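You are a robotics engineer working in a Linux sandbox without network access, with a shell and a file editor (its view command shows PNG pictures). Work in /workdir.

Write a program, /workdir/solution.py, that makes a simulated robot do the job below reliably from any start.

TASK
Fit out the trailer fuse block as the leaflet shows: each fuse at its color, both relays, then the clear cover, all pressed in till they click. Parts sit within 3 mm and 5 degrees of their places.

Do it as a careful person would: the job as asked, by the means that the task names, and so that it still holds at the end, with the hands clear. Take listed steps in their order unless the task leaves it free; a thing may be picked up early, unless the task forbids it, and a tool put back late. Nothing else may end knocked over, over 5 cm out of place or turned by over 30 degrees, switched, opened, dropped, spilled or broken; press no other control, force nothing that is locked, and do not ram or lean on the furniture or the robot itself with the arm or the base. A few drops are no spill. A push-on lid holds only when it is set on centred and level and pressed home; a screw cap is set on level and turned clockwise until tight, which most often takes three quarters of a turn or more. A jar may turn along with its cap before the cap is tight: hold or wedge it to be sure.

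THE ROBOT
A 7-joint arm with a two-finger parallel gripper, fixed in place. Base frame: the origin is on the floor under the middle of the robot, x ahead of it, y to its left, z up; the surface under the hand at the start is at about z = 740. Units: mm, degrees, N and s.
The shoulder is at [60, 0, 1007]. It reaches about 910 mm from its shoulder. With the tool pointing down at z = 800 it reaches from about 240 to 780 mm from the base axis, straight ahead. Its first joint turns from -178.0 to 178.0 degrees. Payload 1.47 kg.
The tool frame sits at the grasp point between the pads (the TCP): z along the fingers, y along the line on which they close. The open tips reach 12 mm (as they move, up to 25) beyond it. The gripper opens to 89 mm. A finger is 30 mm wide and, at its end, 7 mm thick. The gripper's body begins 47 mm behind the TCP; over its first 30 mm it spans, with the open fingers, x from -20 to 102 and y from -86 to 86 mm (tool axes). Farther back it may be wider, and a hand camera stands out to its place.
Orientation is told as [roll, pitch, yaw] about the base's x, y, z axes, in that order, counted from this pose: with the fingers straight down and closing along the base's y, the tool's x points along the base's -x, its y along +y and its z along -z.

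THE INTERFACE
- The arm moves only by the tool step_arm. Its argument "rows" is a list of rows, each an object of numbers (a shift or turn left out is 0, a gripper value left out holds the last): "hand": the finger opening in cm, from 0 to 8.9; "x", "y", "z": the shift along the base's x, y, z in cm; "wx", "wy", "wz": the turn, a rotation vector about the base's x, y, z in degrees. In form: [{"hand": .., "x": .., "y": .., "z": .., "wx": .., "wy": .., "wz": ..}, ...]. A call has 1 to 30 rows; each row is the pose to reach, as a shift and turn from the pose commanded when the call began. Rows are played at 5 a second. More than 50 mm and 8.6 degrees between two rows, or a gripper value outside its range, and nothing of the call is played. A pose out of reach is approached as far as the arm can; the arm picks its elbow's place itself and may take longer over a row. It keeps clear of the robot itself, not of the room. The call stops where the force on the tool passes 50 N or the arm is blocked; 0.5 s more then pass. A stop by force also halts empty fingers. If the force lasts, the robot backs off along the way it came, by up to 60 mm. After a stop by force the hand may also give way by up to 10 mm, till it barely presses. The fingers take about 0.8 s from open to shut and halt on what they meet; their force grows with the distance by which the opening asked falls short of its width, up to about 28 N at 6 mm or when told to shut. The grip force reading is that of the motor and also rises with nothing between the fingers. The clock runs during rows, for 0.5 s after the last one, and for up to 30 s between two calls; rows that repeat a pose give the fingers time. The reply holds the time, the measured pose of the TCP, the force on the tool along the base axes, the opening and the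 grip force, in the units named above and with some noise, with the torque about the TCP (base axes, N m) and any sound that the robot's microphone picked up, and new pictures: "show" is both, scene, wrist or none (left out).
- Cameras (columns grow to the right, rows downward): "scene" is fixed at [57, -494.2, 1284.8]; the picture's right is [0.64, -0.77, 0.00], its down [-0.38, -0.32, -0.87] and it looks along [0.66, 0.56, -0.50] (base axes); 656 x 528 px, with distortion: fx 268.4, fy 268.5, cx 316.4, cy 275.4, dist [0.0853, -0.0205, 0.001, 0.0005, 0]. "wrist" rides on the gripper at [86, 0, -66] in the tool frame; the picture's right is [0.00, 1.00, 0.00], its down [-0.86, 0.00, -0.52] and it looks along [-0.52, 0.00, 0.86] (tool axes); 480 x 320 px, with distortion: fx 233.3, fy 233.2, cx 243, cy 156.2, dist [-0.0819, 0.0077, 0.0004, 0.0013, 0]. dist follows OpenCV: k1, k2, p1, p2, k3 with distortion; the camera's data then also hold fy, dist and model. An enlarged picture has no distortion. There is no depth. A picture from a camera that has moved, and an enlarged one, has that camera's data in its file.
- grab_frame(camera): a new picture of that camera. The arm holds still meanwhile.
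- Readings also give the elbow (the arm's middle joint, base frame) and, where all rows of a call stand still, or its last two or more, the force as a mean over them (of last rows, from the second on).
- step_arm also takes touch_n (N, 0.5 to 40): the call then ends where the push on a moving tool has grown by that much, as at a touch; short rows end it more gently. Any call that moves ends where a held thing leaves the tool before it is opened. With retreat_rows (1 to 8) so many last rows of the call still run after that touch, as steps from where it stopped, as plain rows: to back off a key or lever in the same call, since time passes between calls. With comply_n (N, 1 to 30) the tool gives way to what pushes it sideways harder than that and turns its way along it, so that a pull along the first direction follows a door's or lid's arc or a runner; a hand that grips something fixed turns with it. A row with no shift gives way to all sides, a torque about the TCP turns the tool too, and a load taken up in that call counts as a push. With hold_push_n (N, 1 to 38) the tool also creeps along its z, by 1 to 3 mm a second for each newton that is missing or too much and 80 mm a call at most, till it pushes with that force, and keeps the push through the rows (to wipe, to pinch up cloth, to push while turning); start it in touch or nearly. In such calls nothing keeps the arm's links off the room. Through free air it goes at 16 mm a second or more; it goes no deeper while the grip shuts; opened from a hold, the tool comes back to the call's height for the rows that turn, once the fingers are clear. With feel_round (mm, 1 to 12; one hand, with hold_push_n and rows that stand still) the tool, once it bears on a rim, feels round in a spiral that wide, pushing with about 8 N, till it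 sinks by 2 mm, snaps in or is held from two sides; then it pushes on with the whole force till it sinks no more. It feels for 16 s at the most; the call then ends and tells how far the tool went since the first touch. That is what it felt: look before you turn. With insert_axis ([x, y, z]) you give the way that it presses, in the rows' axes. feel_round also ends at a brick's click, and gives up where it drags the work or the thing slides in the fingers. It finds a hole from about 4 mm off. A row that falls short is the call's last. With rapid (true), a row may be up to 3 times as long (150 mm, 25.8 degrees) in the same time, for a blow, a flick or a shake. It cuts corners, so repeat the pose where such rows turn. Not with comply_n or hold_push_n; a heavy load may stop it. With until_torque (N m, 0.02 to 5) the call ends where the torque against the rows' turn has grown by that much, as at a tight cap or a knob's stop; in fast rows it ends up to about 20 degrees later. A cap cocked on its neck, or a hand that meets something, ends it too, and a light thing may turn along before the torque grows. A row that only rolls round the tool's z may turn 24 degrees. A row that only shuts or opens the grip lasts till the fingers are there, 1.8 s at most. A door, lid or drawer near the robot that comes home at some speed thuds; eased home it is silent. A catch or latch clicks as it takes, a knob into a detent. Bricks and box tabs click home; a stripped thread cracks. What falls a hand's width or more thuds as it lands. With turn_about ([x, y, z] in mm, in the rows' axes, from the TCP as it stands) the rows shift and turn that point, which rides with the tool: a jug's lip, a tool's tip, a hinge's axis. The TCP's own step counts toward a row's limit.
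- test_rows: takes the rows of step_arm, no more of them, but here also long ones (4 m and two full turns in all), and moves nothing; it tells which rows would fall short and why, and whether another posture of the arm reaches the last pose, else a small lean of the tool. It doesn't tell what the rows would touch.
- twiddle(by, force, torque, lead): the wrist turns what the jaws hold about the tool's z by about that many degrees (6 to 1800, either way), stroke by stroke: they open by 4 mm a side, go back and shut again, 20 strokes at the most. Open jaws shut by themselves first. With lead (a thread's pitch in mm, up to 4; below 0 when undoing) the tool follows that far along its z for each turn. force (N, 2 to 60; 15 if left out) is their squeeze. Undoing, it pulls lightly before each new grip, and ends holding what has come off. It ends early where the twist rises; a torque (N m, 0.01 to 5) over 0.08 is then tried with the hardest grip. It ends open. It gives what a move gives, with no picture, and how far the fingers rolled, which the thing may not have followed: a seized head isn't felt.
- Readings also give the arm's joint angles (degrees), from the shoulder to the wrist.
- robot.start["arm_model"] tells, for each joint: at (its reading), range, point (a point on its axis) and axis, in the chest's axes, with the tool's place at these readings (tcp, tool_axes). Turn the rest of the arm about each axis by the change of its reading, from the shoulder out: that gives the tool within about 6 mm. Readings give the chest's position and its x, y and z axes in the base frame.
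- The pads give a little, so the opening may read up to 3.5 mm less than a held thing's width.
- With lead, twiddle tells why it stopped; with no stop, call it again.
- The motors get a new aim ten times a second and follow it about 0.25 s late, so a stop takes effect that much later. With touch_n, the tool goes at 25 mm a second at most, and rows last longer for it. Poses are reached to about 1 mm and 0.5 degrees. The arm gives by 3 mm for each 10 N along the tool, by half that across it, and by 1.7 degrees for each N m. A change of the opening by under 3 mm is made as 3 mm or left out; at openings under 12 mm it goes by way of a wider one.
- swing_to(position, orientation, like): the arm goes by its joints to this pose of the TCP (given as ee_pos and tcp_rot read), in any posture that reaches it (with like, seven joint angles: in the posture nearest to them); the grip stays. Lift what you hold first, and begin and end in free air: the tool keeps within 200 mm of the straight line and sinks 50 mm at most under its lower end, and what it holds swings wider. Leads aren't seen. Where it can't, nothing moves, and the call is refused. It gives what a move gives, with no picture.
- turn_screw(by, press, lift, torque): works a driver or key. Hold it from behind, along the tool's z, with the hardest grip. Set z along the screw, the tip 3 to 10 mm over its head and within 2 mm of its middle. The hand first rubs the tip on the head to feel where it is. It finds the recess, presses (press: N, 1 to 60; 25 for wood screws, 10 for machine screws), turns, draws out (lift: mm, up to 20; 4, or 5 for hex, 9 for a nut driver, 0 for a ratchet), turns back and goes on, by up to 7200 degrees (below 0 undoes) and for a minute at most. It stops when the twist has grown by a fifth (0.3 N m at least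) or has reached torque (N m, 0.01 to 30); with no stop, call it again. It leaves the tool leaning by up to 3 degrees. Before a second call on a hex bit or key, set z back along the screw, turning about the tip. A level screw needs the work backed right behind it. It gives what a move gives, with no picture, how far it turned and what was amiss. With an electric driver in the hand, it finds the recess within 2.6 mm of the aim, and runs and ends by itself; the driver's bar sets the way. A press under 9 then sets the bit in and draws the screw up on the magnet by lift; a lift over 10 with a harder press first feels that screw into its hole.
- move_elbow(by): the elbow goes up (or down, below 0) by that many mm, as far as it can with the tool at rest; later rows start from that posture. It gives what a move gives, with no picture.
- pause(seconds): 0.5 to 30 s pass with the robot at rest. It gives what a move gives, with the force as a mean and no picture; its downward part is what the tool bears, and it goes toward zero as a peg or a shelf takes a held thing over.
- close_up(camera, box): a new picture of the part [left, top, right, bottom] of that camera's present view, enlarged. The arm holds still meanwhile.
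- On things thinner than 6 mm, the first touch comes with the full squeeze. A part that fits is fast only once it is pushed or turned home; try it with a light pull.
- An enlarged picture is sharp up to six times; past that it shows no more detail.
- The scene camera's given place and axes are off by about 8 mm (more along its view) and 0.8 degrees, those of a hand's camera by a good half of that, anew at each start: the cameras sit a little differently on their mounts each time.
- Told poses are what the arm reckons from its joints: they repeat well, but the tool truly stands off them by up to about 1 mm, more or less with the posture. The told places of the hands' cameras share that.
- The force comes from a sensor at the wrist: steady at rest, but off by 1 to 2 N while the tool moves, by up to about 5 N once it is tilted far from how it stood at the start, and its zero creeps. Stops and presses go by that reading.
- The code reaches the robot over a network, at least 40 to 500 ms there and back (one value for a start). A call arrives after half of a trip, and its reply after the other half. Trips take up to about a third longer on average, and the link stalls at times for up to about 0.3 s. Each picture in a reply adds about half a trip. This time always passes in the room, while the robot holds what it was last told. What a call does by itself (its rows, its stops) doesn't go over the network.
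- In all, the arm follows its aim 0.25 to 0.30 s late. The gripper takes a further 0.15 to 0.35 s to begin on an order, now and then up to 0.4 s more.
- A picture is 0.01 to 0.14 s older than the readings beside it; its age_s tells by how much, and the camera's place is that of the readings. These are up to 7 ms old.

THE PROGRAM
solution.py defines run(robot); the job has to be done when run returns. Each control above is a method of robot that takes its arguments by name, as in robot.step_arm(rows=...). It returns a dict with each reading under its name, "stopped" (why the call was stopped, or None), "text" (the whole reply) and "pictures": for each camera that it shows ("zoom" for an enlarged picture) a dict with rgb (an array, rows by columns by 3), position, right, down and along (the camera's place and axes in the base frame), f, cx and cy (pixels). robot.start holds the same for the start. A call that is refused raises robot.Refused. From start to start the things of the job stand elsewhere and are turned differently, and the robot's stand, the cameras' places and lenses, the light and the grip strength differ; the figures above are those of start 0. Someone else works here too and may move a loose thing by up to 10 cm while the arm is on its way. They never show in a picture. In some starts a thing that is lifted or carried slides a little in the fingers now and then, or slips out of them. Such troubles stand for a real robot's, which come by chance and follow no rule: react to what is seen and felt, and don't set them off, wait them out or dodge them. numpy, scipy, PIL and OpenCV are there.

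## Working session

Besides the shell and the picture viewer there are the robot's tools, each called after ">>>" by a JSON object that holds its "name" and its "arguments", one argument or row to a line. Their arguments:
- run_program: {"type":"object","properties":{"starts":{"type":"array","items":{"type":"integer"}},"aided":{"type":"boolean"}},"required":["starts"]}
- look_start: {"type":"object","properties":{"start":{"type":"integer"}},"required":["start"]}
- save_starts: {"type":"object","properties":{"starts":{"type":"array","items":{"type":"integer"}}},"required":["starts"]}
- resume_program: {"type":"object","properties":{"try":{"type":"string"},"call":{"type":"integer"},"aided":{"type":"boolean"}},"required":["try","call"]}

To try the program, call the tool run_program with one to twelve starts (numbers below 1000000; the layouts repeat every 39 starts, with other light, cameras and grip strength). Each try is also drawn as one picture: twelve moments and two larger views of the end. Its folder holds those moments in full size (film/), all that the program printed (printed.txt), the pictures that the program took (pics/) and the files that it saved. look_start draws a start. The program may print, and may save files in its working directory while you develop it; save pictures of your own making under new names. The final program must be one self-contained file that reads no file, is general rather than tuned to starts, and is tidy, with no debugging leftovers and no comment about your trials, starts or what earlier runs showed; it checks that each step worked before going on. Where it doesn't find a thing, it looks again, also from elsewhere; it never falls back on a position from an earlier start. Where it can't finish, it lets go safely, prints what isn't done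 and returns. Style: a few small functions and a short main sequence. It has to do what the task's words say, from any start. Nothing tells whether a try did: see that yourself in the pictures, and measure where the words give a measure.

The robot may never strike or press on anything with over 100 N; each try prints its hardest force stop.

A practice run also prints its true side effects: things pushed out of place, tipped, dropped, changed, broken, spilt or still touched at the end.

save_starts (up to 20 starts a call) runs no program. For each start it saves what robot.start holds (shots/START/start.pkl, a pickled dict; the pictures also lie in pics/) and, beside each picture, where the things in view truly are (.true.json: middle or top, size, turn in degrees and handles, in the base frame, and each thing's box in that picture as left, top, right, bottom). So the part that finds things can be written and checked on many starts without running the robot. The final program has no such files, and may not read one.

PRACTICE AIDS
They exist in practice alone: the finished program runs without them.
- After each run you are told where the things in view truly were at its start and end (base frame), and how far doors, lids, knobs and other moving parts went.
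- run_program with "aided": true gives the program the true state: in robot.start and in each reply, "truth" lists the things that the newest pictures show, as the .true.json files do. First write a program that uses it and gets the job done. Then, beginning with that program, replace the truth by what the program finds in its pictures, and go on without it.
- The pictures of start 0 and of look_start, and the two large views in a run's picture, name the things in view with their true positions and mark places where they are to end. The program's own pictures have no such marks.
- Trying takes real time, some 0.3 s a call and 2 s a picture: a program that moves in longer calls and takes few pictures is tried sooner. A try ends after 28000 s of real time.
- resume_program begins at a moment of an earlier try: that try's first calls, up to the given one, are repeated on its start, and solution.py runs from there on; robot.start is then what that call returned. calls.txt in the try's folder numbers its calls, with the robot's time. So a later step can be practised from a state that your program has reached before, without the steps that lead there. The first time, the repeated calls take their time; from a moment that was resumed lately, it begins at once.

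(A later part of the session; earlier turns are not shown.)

```bash
cd /workdir; for r in runs/047_start*; do echo "$r snaps: $(grep -c 'heard: snap' $r/log.txt)"; done; grep -v "^    \." runs/047_start56/log.txt | cut -c1-200 | head -90
```

```text
runs/047_start42 snaps: 8
runs/047_start46 snaps: 8
runs/047_start47 snaps: 8
runs/047_start49 snaps: 8
runs/047_start54 snaps: 8
runs/047_start56 snaps: 8
runs/047_start59 snaps: 8
runs/047_start60 snaps: 8
runs/047_start61 snaps: 8
runs/047_start63 snaps: 8
runs/047_start67 snaps: 8
runs/047_start78 snaps: 8
match_block -> (0.86, P([630.0, 14.9, 740.0] r[0, 0, 0])) [pic 1 call 4 cpu 0.1]
match_block -> (0.84, P([632.5, 12.4, 740.0] r[0, 0, 0])) [pic 1 call 4 cpu 0.0]
calibrate -> (P([628.9, 11.2, 740.0] r[0, 0, 0]), (green, blue, yellow, red)) [pic 12 call 43 cpu 0.9]
fit_leaflet -> (, 0.94) [pic 12 call 43 cpu 2.9]
SNAP green fuse time 47.1
fit_part -> (P([639.0, 283.0, 770.6] r[0, 0, 0]), 0.81) [pic 16 call 56 cpu 2.0]
inspect green fuse [643.2, 280.3, 755.0] 1 -> P([639.0, 283.0, 770.6] r[0, 0, 0]) [pic 16 call 56 cpu 2.6]
plan_transfer -> T(grasp [0.3, -0.0, -2.7] z[0.03, -0.0, -1.0] w9 o21 goal P([628.7, 103.0, 797.0] r[0, 0, 0]) q[26, 39, 0, 81, -1, 58, 27] q[10, 24, 0, 101, 0, 53, 11]) [pic 16 call 56 cpu 2.6]
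check_place green fuse P([639.0, 283.0, 770.6] r[0, 0, 0]) -> P([639.0, 283.0, 770.6] r[0, 0, 0]) [pic 17 call 60 cpu 0.2]
touch_down P([638.4, 283.0, 792.9] r[180, -1, 3]) 0 3 -> 0.53 [pic 17 call 63 cpu 0.0]
lifts_holder 0.30 -> False [pic 17 call 65 cpu 0.0]
pick_up -> P([-0.4, 0.0, 22.9] r[-180, 0, -3]) [pic 17 call 65 cpu 0.2]
touch_down P([628.3, 103.1, 819.9] r[180, 0, 3]) 0 4 -> 3.89 [pic 17 call 70 cpu 0.0]
insert green fuse T(grasp [0.3, -0.0, -2.7] z[0.03, -0.0, -1.0] w9 o21 goal P([628.7, 103.0, 797.0] r[0, 0, 0]) q[26, 39, 0, 81, -1, 58, 27] q[10, 24, 0, 101, 0, 53, 11]) P([628.3, 103.1, 819.9] r[180
touch_down P([628.7, 103.0, 827.1] r[180, 0, 0]) 5 3 -> 4.90 [pic 17 call 79 cpu 0.0]
press_home green fuse -> None [pic 17 call 84 cpu 0.0]
install green fuse -> True [pic 17 call 84 cpu 5.4]
SNAP blue fuse time 131.4
fit_part -> (P([460.7, 98.4, 744.5] r[89, 12, 12]), 0.78) [pic 21 call 97 cpu 2.0]
inspect blue fuse [463.1, 97.4, 755.0] 1 -> P([460.7, 98.4, 744.5] r[89, 12, 12]) [pic 21 call 97 cpu 2.5]
plan_transfer -> None [pic 21 call 97 cpu 0.1]
plan_transfer -> T(grasp [-0.0, 10.1, -2.2] z[-0.0, -0.41, -0.91] w29 o41 goal P([628.8, 79.0, 797.0] r[0, 0, -180]) q[69, 36, -40, 122, -35, 71, 142] q[5, 26, -9, 100, 33, 60, 69]) [pic 21 call 97 cp
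plan_transfer -> T(grasp [-0.0, -1.7, -0.3] z[-0.0, -1.0, -0.03] w29 o41 goal P([458.9, 10.9, 744.4] r[0, -127, -127]) q[12, 3, 1, 140, 3, 37, 85] q[3, 1, -1, 143, -3, 37, -85]) [pic 21 call 97 cpu 0.
plan_transfer -> T(grasp [-0.0, 10.1, -2.2] z[-0.0, -0.41, -0.91] w29 o41 goal P([628.8, 79.0, 797.0] r[0, 0, -180]) q[69, 36, -40, 122, -35, 71, 142] q[5, 26, -9, 100, 33, 60, 69]) [pic 21 call 97 cp
plan_lay_out blue fuse P([460.7, 98.4, 744.5] r[89, 12, 12]) -> T(grasp [-0.0, -1.7, -0.3] z[-0.0, -1.0, -0.03] w29 o41 goal P([458.9, 10.9, 744.4] r[0, -127, -127]) q[12, 3, 1, 140, 3, 37, 85] q[3, 1
check_place blue fuse P([460.7, 98.4, 744.5] r[89, 12, 12]) -> P([460.4, 98.7, 744.5] r[89, 13, 13]) [pic 22 call 101 cpu 0.2]
touch_down P([460.6, 98.1, 767.7] r[-143, 108, 2]) 0 3 -> 0.01 [pic 22 call 104 cpu 0.0]
pick_up -> P([0.3, 0.0, 23.5] r[-71, 71, -68]) [pic 22 call 105 cpu 0.2]
touch_down P([458.9, 11.3, 767.9] r[126, 126, -2]) 10 3 -> -0.10 [pic 22 call 110 cpu 0.0]
fit_part -> (P([458.7, 12.7, 744.5] r[-90, 0, 0]), 0.78) [pic 26 call 126 cpu 2.2]
inspect blue fuse [459.2, 10.8, 765.0] 1 -> P([458.7, 12.7, 744.5] r[-90, 0, 0]) [pic 26 call 126 cpu 2.7]
plan_transfer -> T(grasp [0.0, -10.1, -2.2] z[-0.0, 0.41, -0.91] w29 o41 goal P([628.8, 79.0, 797.0] r[0, 0, 0]) q[69, 36, -40, 122, -34, 71, 142] q[5, 26, -9, 100, 33, 60, 69]) [pic 26 call 126 cpu 0
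check_place blue fuse P([458.7, 12.7, 744.5] r[-90, 0, 0]) -> P([458.6, 12.9, 744.5] r[-90, 0, 0]) [pic 27 call 135 cpu 0.2]
touch_down P([458.6, 33.5, 764.7] r[87, -87, 56]) 4.18 3 -> -1.25 [pic 27 call 138 cpu 0.0]
pick_up -> P([-10.3, 0.0, 26.9] r[114, -114, -24]) [pic 27 call 140 cpu 0.5]
touch_down P([628.7, 58.7, 817.4] r[-114, 114, 24]) 0 4 -> 4.73 [pic 27 call 150 cpu 0.0]
insert blue fuse T(grasp [0.0, -10.1, -2.2] z[-0.0, 0.41, -0.91] w29 o41 goal P([628.8, 79.0, 797.0] r[0, 0, 0]) q[69, 36, -40, 122, -34, 71, 142] q[5, 26, -9, 100, 33, 60, 69]) P([628.7, 58.7, 817.4]
touch_down P([628.8, 79.0, 827.1] r[180, 0, 0]) 5 3 -> 4.10 [pic 27 call 159 cpu 0.0]
press_home blue fuse -> None [pic 27 call 163 cpu 0.0]
install blue fuse -> True [pic 27 call 163 cpu 8.5]
SNAP yellow fuse time 273.2
fit_part -> (P([485.9, 345.4, 744.5] r[87, 29, 29]), 0.80) [pic 31 call 177 cpu 2.0]
inspect yellow fuse [487.8, 345.6, 755.0] 1 -> P([485.9, 345.4, 744.5] r[87, 29, 29]) [pic 31 call 177 cpu 2.7]
plan_transfer -> T(grasp [-0.0, 10.1, -2.2] z[-0.0, -0.41, -0.91] w29 o41 goal P([628.8, 55.0, 797.0] r[0, 0, -180]) q[13, 46, 3, 91, 56, 85, -140] q[3, 27, -9, 99, 32, 61, 67]) [pic 31 call 177 cpu 0
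check_place yellow fuse P([485.9, 345.4, 744.5] r[87, 29, 29]) -> P([486.4, 345.3, 744.5] r[87, 29, 29]) [pic 32 call 181 cpu 0.2]
touch_down P([498.8, 328.8, 764.7] r[-52, -105, -34]) 4.18 3 -> -1.35 [pic 32 call 184 cpu 0.0]
pick_up -> P([-10.1, 0.0, 27.1] r[-114, -114, 24]) [pic 32 call 186 cpu 0.2]
touch_down P([628.7, 34.8, 817.6] r[-114, 114, 24]) 0 4 -> 2.48 [pic 32 call 195 cpu 0.0]
insert yellow fuse T(grasp [-0.0, 10.1, -2.2] z[-0.0, -0.41, -0.91] w29 o41 goal P([628.8, 55.0, 797.0] r[0, 0, -180]) q[13, 46, 3, 91, 56, 85, -140] q[3, 27, -9, 99, 32, 61, 67]) P([628.7, 34.8, 817.
touch_down P([628.8, 55.0, 827.1] r[180, 0, 0]) 5 3 -> 3.70 [pic 32 call 207 cpu 0.0]
press_home yellow fuse -> None [pic 32 call 210 cpu 0.4]
install yellow fuse -> True [pic 32 call 210 cpu 4.0]
SNAP red fuse time 355.3
fit_part -> (P([526.3, 479.8, 744.5] r[8, 123, 123]), 0.81) [pic 36 call 224 cpu 2.1]
inspect red fuse [527.5, 477.8, 755.0] 1 -> P([526.3, 479.8, 744.5] r[8, 123, 123]) [pic 36 call 224 cpu 2.7]
plan_transfer -> None [pic 36 call 224 cpu 0.0]
plan_transfer -> T(grasp [-0.0, 10.1, -2.2] z[-0.0, -0.41, -0.91] w29 o41 goal P([628.8, 31.0, 797.0] r[0, 0, -180]) q[9, 16, -6, 142, -77, 67, 157] q[0, 27, -8, 98, 32, 62, 65]) [pic 36 call 224 cpu 
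plan_transfer -> T(grasp [-0.0, -1.7, 0.3] z[-0.0, -1.0, 0.03] w29 o41 goal P([419.3, -199.2, 744.4] r[0, -127, -127]) q[45, 47, 0, 73, 2, 59, -38] q[-31, 3, 1, 139, 3, 38, -122]) [pic 36 call 224 cpu
plan_transfer -> T(grasp [-0.0, 10.1, -2.2] z[-0.0, -0.41, -0.91] w29 o41 goal P([628.8, 31.0, 797.0] r[0, 0, -180]) q[9, 16, -6, 142, -77, 67, 157] q[0, 27, -8, 98, 32, 62, 65]) [pic 36 call 224 cpu 
plan_lay_out red fuse P([526.3, 479.8, 744.5] r[8, 123, 123]) -> T(grasp [-0.0, -1.7, 0.3] z[-0.0, -1.0, 0.03] w29 o41 goal P([419.3, -199.2, 744.4] r[0, -127, -127]) q[45, 47, 0, 73, 2, 59, -38] q[-3
check_place red fuse P([526.3, 479.8, 744.5] r[8, 123, 123]) -> P([526.4, 479.7, 744.5] r[8, 124, 124]) [pic 37 call 228 cpu 0.2]
touch_down P([526.3, 479.1, 767.7] r[-134, -118, -2]) 0 3 -> -0.69 [pic 37 call 231 cpu 0.0]
pick_up -> P([-0.3, 0.0, 23.0] r[-68, 68, -70]) [pic 37 call 232 cpu 0.2]
touch_down P([419.3, -199.7, 767.4] r[-126, -126, -2]) 10 3 -> 0.20 [pic 37 call 241 cpu 0.0]
fit_part -> (P([418.9, -198.9, 744.5] r[1, -127, -127]), 0.84) [pic 41 call 256 cpu 2.2]
inspect red fuse [419.4, -199.2, 765.0] 1 -> P([418.9, -198.9, 744.5] r[1, -127, -127]) [pic 41 call 256 cpu 2.8]
plan_transfer -> T(grasp [0.0, 10.1, -2.2] z[0.0, -0.41, -0.91] w29 o41 goal P([628.8, 31.0, 797.0] r[0, 0, -180]) q[9, 16, -6, 143, -78, 67, 157] q[-13, 27, 7, 99, 24, 60, 70]) [pic 41 call 256 cpu 0
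check_place red fuse P([418.9, -198.9, 744.5] r[1, -127, -127]) -> P([419.0, -198.3, 744.5] r[1, -127, -127]) [pic 42 call 264 cpu 0.2]
touch_down P([418.7, -177.7, 764.7] r[87, -86, 57]) 4.18 3 -> -1.25 [pic 42 call 267 cpu 0.0]
pick_up -> P([-9.9, 0.0, 27.2] r[-114, -114, 25]) [pic 42 call 269 cpu 0.6]
touch_down P([628.8, 10.9, 817.8] r[-114, 114, 24]) 0 4 -> 3.96 [pic 42 call 279 cpu 0.0]
insert red fuse T(grasp [0.0, 10.1, -2.2] z[0.0, -0.41, -0.91] w29 o41 goal P([628.8, 31.0, 797.0] r[0, 0, -180]) q[9, 16, -6, 143, -78, 67, 157] q[-13, 27, 7, 99, 24, 60, 70]) P([628.8, 10.9, 817.8] 
touch_down P([628.8, 31.0, 827.1] r[180, 0, 0]) 5 3 -> 3.80 [pic 42 call 288 cpu 0.0]
press_home red fuse -> None [pic 42 call 291 cpu 0.0]
install red fuse -> True [pic 42 call 291 cpu 9.3]
SNAP orange fuse time 497.0
fit_part -> (P([743.6, 231.6, 744.5] r[52, -91, -91]), 0.85) [pic 46 call 302 cpu 2.1]
inspect orange fuse [743.5, 234.2, 755.0] 1 -> P([743.6, 231.6, 744.5] r[52, -91, -91]) [pic 46 call 302 cpu 2.7]
plan_transfer -> None [pic 46 call 302 cpu 0.2]
plan_transfer -> T(grasp [-0.0, 10.1, -2.2] z[-0.0, -0.41, -0.91] w29 o41 goal P([628.9, 7.0, 797.0] r[0, 0, -180]) q[75, 44, -35, 107, -24, 84, 141] q[-3, 28, -8, 97, 31, 64, 64]) [pic 46 call 302 cp
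plan_transfer -> T(grasp [-0.0, -1.7, -0.3] z[0.0, -1.0, -0.03] w29 o41 goal P([438.7, 130.9, 744.4] r[0, -127, -127]) q[19, 66, 0, 39, -1, 74, -130] q[21, 2, -1, 142, -3, 37, -68]) [pic 46 call 302 c
plan_transfer -> T(grasp [-0.0, 10.1, -2.2] z[-0.0, -0.41, -0.91] w29 o41 goal P([628.9, 7.0, 797.0] r[0, 0, -180]) q[75, 44, -35, 107, -24, 84, 141] q[-3, 28, -8, 97, 31, 64, 64]) [pic 46 call 302 cp
plan_lay_out orange fuse P([743.6, 231.6, 744.5] r[52, -91, -91]) -> T(grasp [-0.0, -1.7, -0.3] z[0.0, -1.0, -0.03] w29 o41 goal P([438.7, 130.9, 744.4] r[0, -127, -127]) q[19, 66, 0, 39, -1, 74, -130
check_place orange fuse P([743.6, 231.6, 744.5] r[52, -91, -91]) -> P([744.3, 231.3, 744.5] r[52, -91, -91]) [pic 47 call 307 cpu 0.2]
touch_down P([743.8, 231.6, 767.7] r[46, 172, -1]) 0 3 -> 0.21 [pic 47 call 310 cpu 0.0]
pick_up -> P([0.1, 0.0, 23.7] r[-71, 71, -69]) [pic 47 call 311 cpu 0.2]
touch_down P([438.7, 131.6, 768.1] r[126, 126, -2]) 10 3 -> 0.00 [pic 47 call 318 cpu 0.0]
fit_part -> (P([438.3, 131.9, 744.5] r[0, -127, -127]), 0.85) [pic 51 call 333 cpu 2.1]
inspect orange fuse [438.7, 130.9, 765.0] 1 -> P([438.3, 131.9, 744.5] r[0, -127, -127]) [pic 51 call 333 cpu 2.7]
plan_transfer -> T(grasp [-0.0, 10.1, -2.2] z[-0.0, -0.41, -0.91] w29 o41 goal P([628.9, 7.0, 797.0] r[0, 0, -180]) q[75, 44, -35, 107, -23, 84, 141] q[-3, 28, -8, 97, 31, 64, 64]) [pic 51 call 333 cp
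```

```bash
cd /workdir && cat dev/tail_debug.py; grep -v "^    \." runs/047_start63/log.txt | cut -c1-200 | sed -n '45,110p'
```

```text
# ---- debug harness
import pickle, functools, time as _time, traceback
_LOG=open('log.txt','w'); _PICS=[]; _STATE={}
def _fmt(x):
    if isinstance(x,np.ndarray):
        if x.shape==(4,4): return 'P(%s r%s)'%(x[:3,3].round(1).tolist(),turn_between(np.eye(4),x).round(0).astype(int).tolist())
        return str(x.round(1).tolist()) if x.size<10 else 'arr%s'%(x.shape,)
    if isinstance(x,(float,np.floating)): return '%.2f'%x
    if isinstance(x,(tuple,list)): return '('+', '.join(_fmt(y) for y in x[:4])+')'
    if isinstance(x,Part): return x.name
    if isinstance(x,Transfer): return 'T(grasp %s z%s w%.0f o%.0f goal %s q%s q%s)'%(carry(x.grasp,25*Z).round(1).tolist(),x.grasp[:3,2].round(2).tolist(),x.widths[0]+4,x.opening,_fmt(x.goal),x.pick_posture.round().astype(int).tolist(),x.place_posture.round().astype(int).tolist())
    if isinstance(x,(str,int,bool,type(None))): return str(x)
    return ''
def _say(*a): print(*a,file=_LOG,flush=True)
def _trace(owner,name,args=True):
    f=owner[name] if isinstance(owner,dict) else getattr(owner,name)
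    @functools.wraps(f)
    def g(*a,**k):
        t=_time.process_time()
        try: r=f(*a,**k)
        except Setback as e: _say(name,'!!',e); raise
        _say(name,*[_fmt(x) for x in a if args and _fmt(x)],'->',_fmt(r),'[pic %d call %d cpu %.1f]'%(len(_PICS),_STATE['n'],_time.process_time()-t)); _STATE.setdefault('ev',[]).append((name,len(_PICS),r if name in('fit_part','fit_cover','check_place','seen_in_hand') else None)); return r
    if isinstance(owner,dict): owner[name]=g
    else: setattr(owner,name,g)
for _n in 'match_block calibrate fit_leaflet fit_part fit_cover plan_transfer plan_slide plan_pry pick_up'.split(): _trace(globals(),_n,False)
for _n in 'touch_down lifts_holder check_place insert press_home slide_out pry_out plan_lay_out put_down install'.split(): _trace(globals(),_n)
_trace(Bench,'inspect')
class _Robot:
    def __init__(s,r): s._r=r; s.start=r.start; s.Refused=r.Refused; _STATE['n']=0
    def __getattr__(s,n):
        f=getattr(s._r,n)
        def g(**k):
            _STATE['n']+=1
            try: r=f(**k)
            except s.Refused as e: _say('REFUSED',n,np.round(k.get('like',[])).tolist(),e); raise
            if n=='close_up': _PICS.append((r['pictures']['zoom'],_STATE['bench'].arm.pose,r.get('truth')))
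            else:
                ex=[l[:110] for l in r['text'].split('\n') if l.split(':')[0] not in('time','ee_pos','tcp_rot','contact_force','wrist_torque','grip_width','finger_force','joint angles','elbow','chest position','chest axes',"joints allow a turn about the tool's z of",'stops so far','mean force')]
                _say('    .',_STATE['n'],n[:5],{a:b for a,b in k.items() if a not in('rows','position','orientation','like')} or '',r['time'],r['ee_pos'],r['tcp_rot'],'F',r['contact_force'],'w',r['grip_width'],np.round(r['joint angles']).astype(int).tolist(),ex or '')
            return r
        return g
_init=Bench.__init__
def _binit(s,*a): _STATE['bench']=s; _init(s,*a)
Bench.__init__=_binit
def _snapshot(b,name):
    pickle.dump(dict(block=b.block,guesses=b.guesses,fitted=b.fitted,boxes={k:(v.pose,v.size) for k,v in b.room.boxes.items()},heights=b.room.heights,
        correction=b.camera.correction,tint=b.camera.table_tint,start={k:v for k,v in _STATE.setdefault('start0',b.arm.robot.start).items()},aim=b.arm.aim,time=b.arm.reply['time'],
        parts=[(p.name,p.tint,p.seat) for p in _STATE.get('parts',[])]),open('snap_%s.pkl'%name.replace(' ','_'),'wb'))
    _say('SNAP',name,'time',b.arm.reply['time'])
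def _restore(robot,run,name):
    d=pickle.load(open('/workdir/runs/%s/snap_%s.pkl'%(run,name.replace(' ','_')),'rb'))
    now=robot.start; robot.start=d['start']; _STATE['start0']=d['start']
    b=Bench(Arm(robot,Room())); b.arm.reply=now if 'ee_pos' in now else robot.pause(seconds=0.5); b.arm.aim=b.arm.pose
    b.block,b.guesses,b.fitted=d['block'],d['guesses'],d['fitted']; b.room.boxes={k:Box(*v) for k,v in d['boxes'].items()}
    b.room.note(d['heights']); b.camera.correction,b.camera.table_tint=d['correction'],d['tint']
    parts=_STATE['parts']=b.parts_list([t for n,t,s in d['parts'][:5]])
    return b,parts
_inst=install
def install(b,p): _snapshot(b,p.name); return _inst(b,p)
_gb=Bench.get_bearings
def _gb2(s,*a):
    _STATE['parts']=_gb(s,*a); return _STATE['parts']
Bench.get_bearings=_gb2
_run=run
def run(robot):
    try: globals().get('_experiment',_run)(_Robot(robot))
    finally:
        if 'truth' in robot.start and not globals().get('_experiment'):
            b=_STATE['bench']
            try:
                b.camera.look(b.block[:3,3]+40*Z,330*Z,500); th=_PICS[-1][2]; th=th['things'] if isinstance(th,dict) else th
                _say('END',' '.join('%s:%s,t%s'%(t['name'][:6].strip(),carry(inverse(b.block),t['centre']).round().astype(int).tolist(),t['tilt']) for t in th if norm((t['centre']-b.block[:3,3])[:2])<115))
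            except Setback: pass
        b=_STATE['bench']
        pickle.dump(dict(pics=_PICS,block=b.block,correction=b.camera.correction,tint=b.camera.table_tint,ev=_STATE.get('ev'),heights=b.room.heights,boxes={k:(v.pose,v.size) for k,v in b.room.boxes.items()}),open('data.pkl','wb'))
check_place blue fuse P([410.9, -190.0, 744.5] r[0, -127, 127]) -> P([410.8, -191.1, 744.5] r[0, 127, -127]) [pic 33 call 180 cpu 0.2]
touch_down P([410.8, -211.7, 764.7] r[-87, -87, -56]) 4.17 3 -> -1.55 [pic 33 call 183 cpu 0.0]
pick_up -> P([-10.0, 0.0, 26.6] r[114, -114, -24]) [pic 33 call 185 cpu 0.2]
touch_down P([580.3, -142.7, 817.3] r[-114, 114, 24]) 0 4 -> 2.26 [pic 33 call 194 cpu 0.0]
insert blue fuse T(grasp [-0.0, -10.1, -2.2] z[-0.0, 0.41, -0.91] w29 o41 goal P([580.3, -122.7, 797.0] r[0, 0, 0]) q[-84, 50, 39, 99, 14, 90, -139] q[-29, 26, 6, 99, 21, 67, 56]) P([580.3, -142.7, 81
touch_down P([580.3, -122.7, 827.1] r[180, 0, 0]) 5 3 -> 2.10 [pic 33 call 206 cpu 0.0]
press_home blue fuse -> None [pic 33 call 209 cpu 0.3]
install blue fuse -> True [pic 33 call 209 cpu 9.2]
SNAP yellow fuse time 370.2
fit_part -> (P([465.3, 150.7, 744.5] r[88, 20, 20]), 0.79) [pic 37 call 223 cpu 2.0]
inspect yellow fuse [466.5, 149.9, 755.0] 1 -> P([465.3, 150.7, 744.5] r[88, 20, 20]) [pic 37 call 223 cpu 2.6]
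plan_transfer -> T(grasp [0.0, 10.1, -2.2] z[0.0, -0.41, -0.91] w29 o41 goal P([580.2, -146.7, 797.0] r[0, 0, 180]) q[-41, 42, 38, 112, 31, 74, -138] q[-31, 28, 6, 96, 20, 68, 55]) [pic 37 call 223 cp
check_place yellow fuse P([465.3, 150.7, 744.5] r[88, 20, 20]) -> P([466.2, 150.0, 744.5] r[88, 21, 21]) [pic 38 call 227 cpu 0.2]
touch_down P([475.4, 131.5, 764.7] r[-62, -100, -40]) 4.18 3 -> -1.45 [pic 38 call 230 cpu 0.0]
pick_up -> P([-9.8, 0.0, 26.7] r[-114, -114, 24]) [pic 38 call 232 cpu 0.2]
touch_down P([580.2, -166.6, 817.4] r[-114, 114, 24]) 0 4 -> 5.53 [pic 38 call 241 cpu 0.0]
insert yellow fuse T(grasp [0.0, 10.1, -2.2] z[0.0, -0.41, -0.91] w29 o41 goal P([580.2, -146.7, 797.0] r[0, 0, 180]) q[-41, 42, 38, 112, 31, 74, -138] q[-31, 28, 6, 96, 20, 68, 55]) P([580.2, -166.6,
touch_down P([580.2, -146.7, 827.1] r[180, 0, 0]) 5 3 -> 4.60 [pic 38 call 250 cpu 0.0]
press_home yellow fuse -> None [pic 38 call 255 cpu 0.0]
install yellow fuse -> True [pic 38 call 255 cpu 3.6]
SNAP red fuse time 462.5
fit_part -> (P([480.8, 212.0, 744.5] r[89, 15, 15]), 0.81) [pic 42 call 269 cpu 2.1]
inspect red fuse [481.3, 210.6, 755.0] 1 -> P([480.8, 212.0, 744.5] r[89, 15, 15]) [pic 42 call 269 cpu 2.7]
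plan_transfer -> T(grasp [0.0, 10.1, -2.2] z[-0.0, -0.41, -0.91] w29 o41 goal P([580.2, -170.7, 797.0] r[0, 0, 180]) q[-39, 42, 42, 116, 39, 63, -136] q[-33, 30, 5, 92, 20, 70, 54]) [pic 42 call 269 c
check_place red fuse P([480.8, 212.0, 744.5] r[89, 15, 15]) -> P([481.2, 211.6, 744.5] r[89, 15, 15]) [pic 43 call 274 cpu 0.2]
touch_down P([487.9, 192.1, 764.7] r[-69, -97, -45]) 4.18 3 -> -1.35 [pic 43 call 277 cpu 0.0]
pick_up -> P([-9.8, 0.0, 27.2] r[-114, -114, 24]) [pic 43 call 279 cpu 0.2]
touch_down P([580.2, -190.8, 817.9] r[-114, 114, 24]) 0 4 -> 4.79 [pic 43 call 288 cpu 0.0]
insert red fuse T(grasp [0.0, 10.1, -2.2] z[-0.0, -0.41, -0.91] w29 o41 goal P([580.2, -170.7, 797.0] r[0, 0, 180]) q[-39, 42, 42, 116, 39, 63, -136] q[-33, 30, 5, 92, 20, 70, 54]) P([580.2, -190.8, 8
touch_down P([580.2, -170.7, 827.1] r[180, 0, 0]) 5 3 -> 3.90 [pic 43 call 297 cpu 0.0]
press_home red fuse -> None [pic 43 call 301 cpu 0.0]
install red fuse -> True [pic 43 call 301 cpu 3.8]
SNAP orange fuse time 555.1
fit_part -> (P([448.5, -44.1, 744.5] r[90, -8, -8]), 0.76) [pic 47 call 316 cpu 2.0]
inspect orange fuse [449.5, -40.8, 755.0] 1 -> P([448.5, -44.1, 744.5] r[90, -8, -8]) [pic 47 call 316 cpu 2.6]
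plan_transfer -> T(grasp [-0.0, 10.1, -2.2] z[-0.0, -0.41, -0.91] w29 o41 goal P([580.1, -194.7, 797.0] r[0, 0, 180]) q[-78, 33, 42, 127, 38, 68, -143] q[-34, 32, 5, 89, 19, 72, 52]) [pic 47 call 316 
check_place orange fuse P([448.5, -44.1, 744.5] r[90, -8, -8]) -> P([448.5, -44.3, 744.5] r[90, -7, -7]) [pic 48 call 320 cpu 0.2]
touch_down P([445.2, -64.6, 764.7] r[-95, -81, -61]) 4.18 3 -> -1.35 [pic 48 call 323 cpu 0.0]
pick_up -> P([-9.8, 0.0, 27.1] r[-114, -114, 24]) [pic 48 call 325 cpu 0.2]
touch_down P([580.1, -214.8, 817.8] r[-114, 114, 24]) 0 4 -> 4.83 [pic 48 call 334 cpu 0.0]
insert orange fuse T(grasp [-0.0, 10.1, -2.2] z[-0.0, -0.41, -0.91] w29 o41 goal P([580.1, -194.7, 797.0] r[0, 0, 180]) q[-78, 33, 42, 127, 38, 68, -143] q[-34, 32, 5, 89, 19, 72, 52]) P([580.1, -214.
touch_down P([580.1, -194.7, 827.1] r[180, 0, 0]) 5 3 -> 3.60 [pic 48 call 343 cpu 0.0]
press_home orange fuse -> None [pic 48 call 347 cpu 0.0]
install orange fuse -> True [pic 48 call 347 cpu 3.8]
SNAP relay 1 time 649.8
fit_part -> (P([563.8, -347.8, 752.0] r[60, 82, 82]), 0.66) [pic 52 call 360 cpu 2.8]
inspect relay 1 [564.5, -352.0, 755.0] 1 -> P([563.8, -347.8, 752.0] r[60, 82, 82]) [pic 52 call 360 cpu 3.4]
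plan_transfer -> T(grasp [0.0, 8.2, 2.1] z[0.0, -0.87, -0.5] w30 o36 goal P([580.1, -232.6, 799.9] r[0, 0, 0]) q[-23, 62, -5, 44, -16, 96, -43] q[1, 27, -3, 111, -69, 66, 134]) [pic 52 call 360 cpu 0.
check_place relay 1 P([563.8, -347.8, 752.0] r[60, 82, 82]) -> P([564.8, -347.2, 752.0] r[59, 83, 83]) [pic 53 call 365 cpu 0.2]
touch_down P([578.5, -342.4, 781.8] r[167, 28, -45]) 0 3 -> 0.37 [pic 53 call 368 cpu 0.0]
pick_up -> P([2.9, 0.0, 33.4] r[-91, 91, -52]) [pic 53 call 369 cpu 0.2]
touch_down P([580.1, -202.2, 814.1] r[91, -91, 52]) 0 4 -> 4.87 [pic 53 call 379 cpu 0.0]
touch_down P([580.1, -205.2, 814.1] r[91, -91, 52]) 0 4 -> 6.97 [pic 53 call 386 cpu 0.0]
touch_down P([580.1, -199.2, 814.1] r[91, -91, 52]) 0 4 -> 7.07 [pic 53 call 393 cpu 0.0]
touch_down P([580.1, -208.2, 814.1] r[91, -91, 52]) 0 4 -> 7.17 [pic 53 call 400 cpu 0.0]
touch_down P([580.1, -196.2, 814.1] r[91, -91, 52]) 0 4 -> 11.67 [pic 53 call 407 cpu 0.0]
insert !! it does not go in
touch_down P([440.8, -169.7, 782.4] r[-154, 58, 41]) 10 3 -> 0.30 [pic 53 call 420 cpu 0.0]
put_down relay 1 P([563.8, -347.8, 752.0] r[60, 82, 82]) P([2.9, 0.0, 33.4] r[-91, 91, -52]) -> 0.30 [pic 53 call 420 cpu 0.6]
fit_part -> (P([429.6, -158.9, 752.0] r[84, 38, 38]), 0.55) [pic 57 call 435 cpu 2.8]
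inspect relay 1 [430.2, -160.4, 765.0] 1 -> P([429.6, -158.9, 752.0] r[84, 38, 38]) [pic 57 call 435 cpu 3.4]
plan_transfer -> T(grasp [0.0, 0.4, -1.7] z[0.0, -0.64, -0.77] w30 o42 goal P([580.1, -232.6, 799.9] r[0, 0, 180]) q[-61, 52, 44, 86, -13, 102, -151] q[-38, 47, -1, 68, 31, 92, 45]) [pic 57 call 435 c
check_place relay 1 P([429.6, -158.9, 752.0] r[84, 38, 38]) -> P([430.4, -159.7, 752.0] r[84, 37, 37]) [pic 58 call 440 cpu 0.2]
touch_down P([443.3, -171.4, 768.4] r[-48, -123, -22]) 4.39 3 -> -1.84 [pic 58 call 443 cpu 0.0]
pick_up -> P([-0.8, 0.0, 23.8] r[-104, -104, 38]) [pic 58 call 445 cpu 0.2]
touch_down P([580.0, -248.6, 817.6] r[-104, 104, 38]) 0 4 -> 4.33 [pic 58 call 454 cpu 0.0]
```

```bash
cd /workdir && grep -E "^    \. (19[4-9]|20[0-9]|210) " runs/047_start56/log.txt | cut -c1-230; echo; grep -E "^    \. (37[5-9]|38[0-9]|39[0-4]) " runs/047_start63/log.txt | cut -c1-230
```

```text
    . 194 step_ {'touch_n': 7} 322.9 [629.0, 35.2, 827.6] [-0.3, -23.9, 90.2] F [-0.3, 0.9, -0.1] w 28.8 [2, 30, -8, 101, 34, 56, 64] 
    . 195 step_ {'touch_n': 4} 325.2 [629.1, 35.1, 820.1] [-0.5, -24.0, 90.1] F [2.2, 0.3, -1.6] w 28.8 [2, 31, -8, 102, 35, 55, 63] ['stopped in row 8: the force on the tool changed by as much as was asked; the commanded pose now
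    . 196 step_ {'hold_push_n': 10, 'comply_n': 1.5, 'insert_axis': [0, 0, -1]} 327.9 [630.7, 33.9, 816.3] [0.3, -25.6, 90.0] F [-0.1, -0.4, 8.5] w 28.8 [1, 32, -7, 100, 36, 56, 62] 
    . 197 step_ {'hold_push_n': 16, 'comply_n': 1.5, 'insert_axis': [0, 0, -1]} 330.6 [630.4, 33.5, 815.3] [-0.4, -26.3, 90.3] F [-1.5, -0.7, 16.8] w 28.8 [0, 32, -7, 100, 37, 56, 61] 
    . 198 step_ {'hold_push_n': 1.5, 'comply_n': 1.5, 'insert_axis': [0, 0, -1]} 333.2 [630.3, 34.2, 815.7] [-0.5, -25.0, 90.1] F [1.1, 1.3, 2.6] w 28.8 [1, 32, -7, 101, 36, 55, 62] 
    . 199 step_  335.1 [629.4, 34.0, 814.1] [-0.3, -24.6, 90.1] F [0.1, -0.6, 1.0] w 40.7 [2, 32, -7, 101, 36, 55, 62] 
    . 200 step_  336.8 [628.8, 34.1, 868.6] [-0.4, -24.6, 90.1] F [0.4, 0.0, -0.2] w 40.7 [2, 27, -8, 100, 33, 60, 66] 
    . 201 step_  338.9 [628.9, 34.2, 868.6] [-0.4, -24.7, 90.1] F [0.4, 0.2, -0.3] w 0.0 [2, 27, -8, 100, 33, 60, 66] 
    . 202 swing  340.3 [614.4, 12.7, 885.0] [-4.7, -25.1, 105.8] F [0.0, 0.7, 0.0] w 0.0 [-2, 25, -7, 99, 31, 66, 51] 
    . 203 swing  341.6 [600.3, 4.5, 877.0] [-4.7, -9.8, 134.3] F [0.2, 0.6, -0.4] w 0.0 [7, 22, -12, 103, 16, 60, 33] 
    . 204 swing  342.8 [610.6, 24.2, 879.5] [2.0, 1.1, 165.2] F [-0.1, 0.0, -0.4] w 0.0 [16, 21, -14, 106, 3, 54, 16] 
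    . 205 swing  343.9 [629.6, 54.8, 882.6] [0.1, 0.0, -179.8] F [-0.1, 0.2, -0.5] w 0.0 [6, 24, 0, 99, 0, 57, 5] 
    . 206 step_ {'touch_n': 6} 346.6 [628.8, 55.3, 837.1] [0.1, 0.0, -179.9] F [0.4, 0.3, 0.2] w 0.0 [6, 28, 0, 102, 0, 50, 6] 
    . 207 step_ {'touch_n': 3} 348.7 [629.1, 55.4, 830.8] [0.1, 0.0, -179.9] F [0.1, 0.9, 0.3] w 0.0 [6, 28, 0, 102, 0, 50, 6] ['stopped in row 7: the force on the tool changed by as much as was asked; the commanded pose now lies 
    . 208 step_ {'hold_push_n': 16, 'comply_n': 1.5, 'insert_axis': [0, 0, -1]} 351.3 [628.5, 55.4, 828.2] [0.1, 0.3, -179.9] F [1.2, 0.8, 11.4] w 0.0 [6, 28, 0, 103, 0, 49, 6] ['heard: snap']
    . 209 step_ {'hold_push_n': 5, 'comply_n': 1.5, 'insert_axis': [0, 0, -1]} 354.0 [628.0, 55.0, 828.1] [-0.3, 0.2, -179.9] F [-0.3, 0.1, 6.1] w 0.0 [5, 28, 0, 103, 0, 49, 5] 
    . 210 step_  355.3 [625.6, 54.6, 878.6] [-0.3, -0.3, -179.9] F [0.6, 0.3, -0.2] w 0.0 [5, 24, 0, 100, 0, 56, 5] 

    . 375 swing  698.2 [575.3, -236.3, 912.1] [32.5, 40.8, 118.6] F [-0.4, 1.3, 0.6] w 29.9 [-13, 28, 7, 99, -55, 75, 93] 
    . 376 swing  700.9 [580.6, -201.4, 869.0] [0.2, 59.9, 90.2] F [0.0, 1.4, 0.8] w 29.9 [1, 27, -3, 111, -69, 66, 134] 
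    . 377 step_  702.9 [580.3, -202.5, 868.8] [0.2, 59.9, 90.1] F [-0.1, 1.5, 1.1] w 29.9 [1, 27, -3, 111, -69, 66, 134] 
    . 378 step_ {'touch_n': 7} 705.8 [580.2, -202.8, 824.1] [0.2, 59.9, 90.2] F [-0.2, 1.6, 0.8] w 29.9 [1, 33, -4, 110, -71, 64, 138] 
    . 379 step_ {'touch_n': 4} 708.0 [581.0, -202.7, 819.0] [0.1, 59.9, 90.1] F [0.6, 1.3, 1.0] w 29.9 [1, 34, -4, 110, -71, 63, 139] ['stopped in row 7: the force on the tool changed by as much as was asked; the commanded pose no
    . 380 step_ {'hold_push_n': 10, 'comply_n': 1.5, 'insert_axis': [0, 0, -1]} 710.8 [581.0, -201.8, 817.4] [0.6, 61.1, 90.6] F [-1.4, 1.6, 10.7] w 29.9 [2, 34, -4, 110, -72, 64, 139] 
    . 381 step_ {'hold_push_n': 16, 'comply_n': 1.5, 'insert_axis': [0, 0, -1]} 713.7 [580.8, -201.6, 817.3] [0.1, 61.4, 90.2] F [-0.5, 1.6, 16.5] w 29.9 [2, 35, -4, 110, -72, 65, 140] 
    . 382 step_ {'hold_push_n': 1.5, 'comply_n': 1.5, 'insert_axis': [0, 0, -1]} 716.5 [579.6, -201.9, 818.4] [-1.8, 60.9, 88.5] F [-2.4, 2.3, 2.2] w 29.9 [2, 34, -4, 111, -72, 64, 140] 
    . 383 step_  717.8 [579.8, -201.9, 831.9] [-2.1, 60.8, 88.4] F [-0.1, 1.8, 0.6] w 29.9 [2, 32, -4, 111, -72, 64, 139] 
    . 384 step_  719.0 [580.1, -205.2, 831.9] [-0.3, 60.1, 89.9] F [-0.2, 1.9, 0.7] w 29.9 [1, 32, -4, 111, -71, 64, 138] 
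    . 385 step_ {'touch_n': 7} 720.4 [581.2, -205.2, 824.2] [-0.4, 60.1, 89.9] F [-0.2, 1.6, 0.9] w 29.9 [1, 33, -4, 110, -71, 63, 138] 
    . 386 step_ {'touch_n': 4} 722.3 [581.4, -205.6, 821.1] [-0.4, 60.2, 89.9] F [0.0, 1.6, 1.4] w 29.9 [1, 33, -4, 110, -72, 63, 139] ['stopped in row 5: the force on the tool changed by as much as was asked; the commanded pose n
    . 387 step_ {'hold_push_n': 10, 'comply_n': 1.5, 'insert_axis': [0, 0, -1]} 725.2 [581.7, -204.7, 820.4] [-0.1, 61.5, 89.6] F [-0.9, 3.2, 9.0] w 29.9 [2, 34, -4, 110, -72, 65, 139] 
    . 388 step_ {'hold_push_n': 16, 'comply_n': 1.5, 'insert_axis': [0, 0, -1]} 728.0 [581.6, -204.1, 819.8] [-0.1, 62.6, 89.7] F [1.3, 2.1, 13.9] w 29.9 [3, 35, -5, 109, -72, 65, 140] 
    . 389 step_ {'hold_push_n': 1.5, 'comply_n': 1.5, 'insert_axis': [0, 0, -1]} 730.9 [579.2, -203.8, 820.1] [-0.2, 60.4, 89.7] F [-0.2, 1.6, 0.8] w 29.9 [2, 34, -4, 110, -71, 64, 139] 
    . 390 step_  732.1 [579.1, -203.8, 832.2] [-0.2, 60.4, 89.7] F [-0.1, 1.9, 0.9] w 29.9 [2, 32, -4, 111, -71, 64, 138] 
    . 391 step_  733.6 [580.0, -199.7, 831.8] [-0.4, 59.9, 89.5] F [0.0, 1.6, 0.6] w 29.9 [2, 32, -4, 111, -70, 64, 138] 
    . 392 step_ {'touch_n': 7} 735.0 [579.9, -199.9, 823.9] [-0.4, 59.9, 89.5] F [0.0, 1.8, 0.8] w 29.9 [2, 33, -4, 110, -70, 64, 138] 
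    . 393 step_ {'touch_n': 4} 736.9 [580.5, -199.8, 821.2] [-0.4, 59.9, 89.5] F [-0.2, 1.5, 1.5] w 29.9 [2, 33, -4, 110, -70, 64, 139] ['stopped in row 6: the force on the tool changed by as much as was asked; the commanded pose 
    . 394 step_ {'hold_push_n': 10, 'comply_n': 1.5, 'insert_axis': [0, 0, -1]} 739.7 [581.2, -198.9, 820.4] [0.1, 61.4, 89.5] F [-1.0, 2.9, 8.6] w 29.9 [3, 34, -5, 109, -71, 65, 139] 
```

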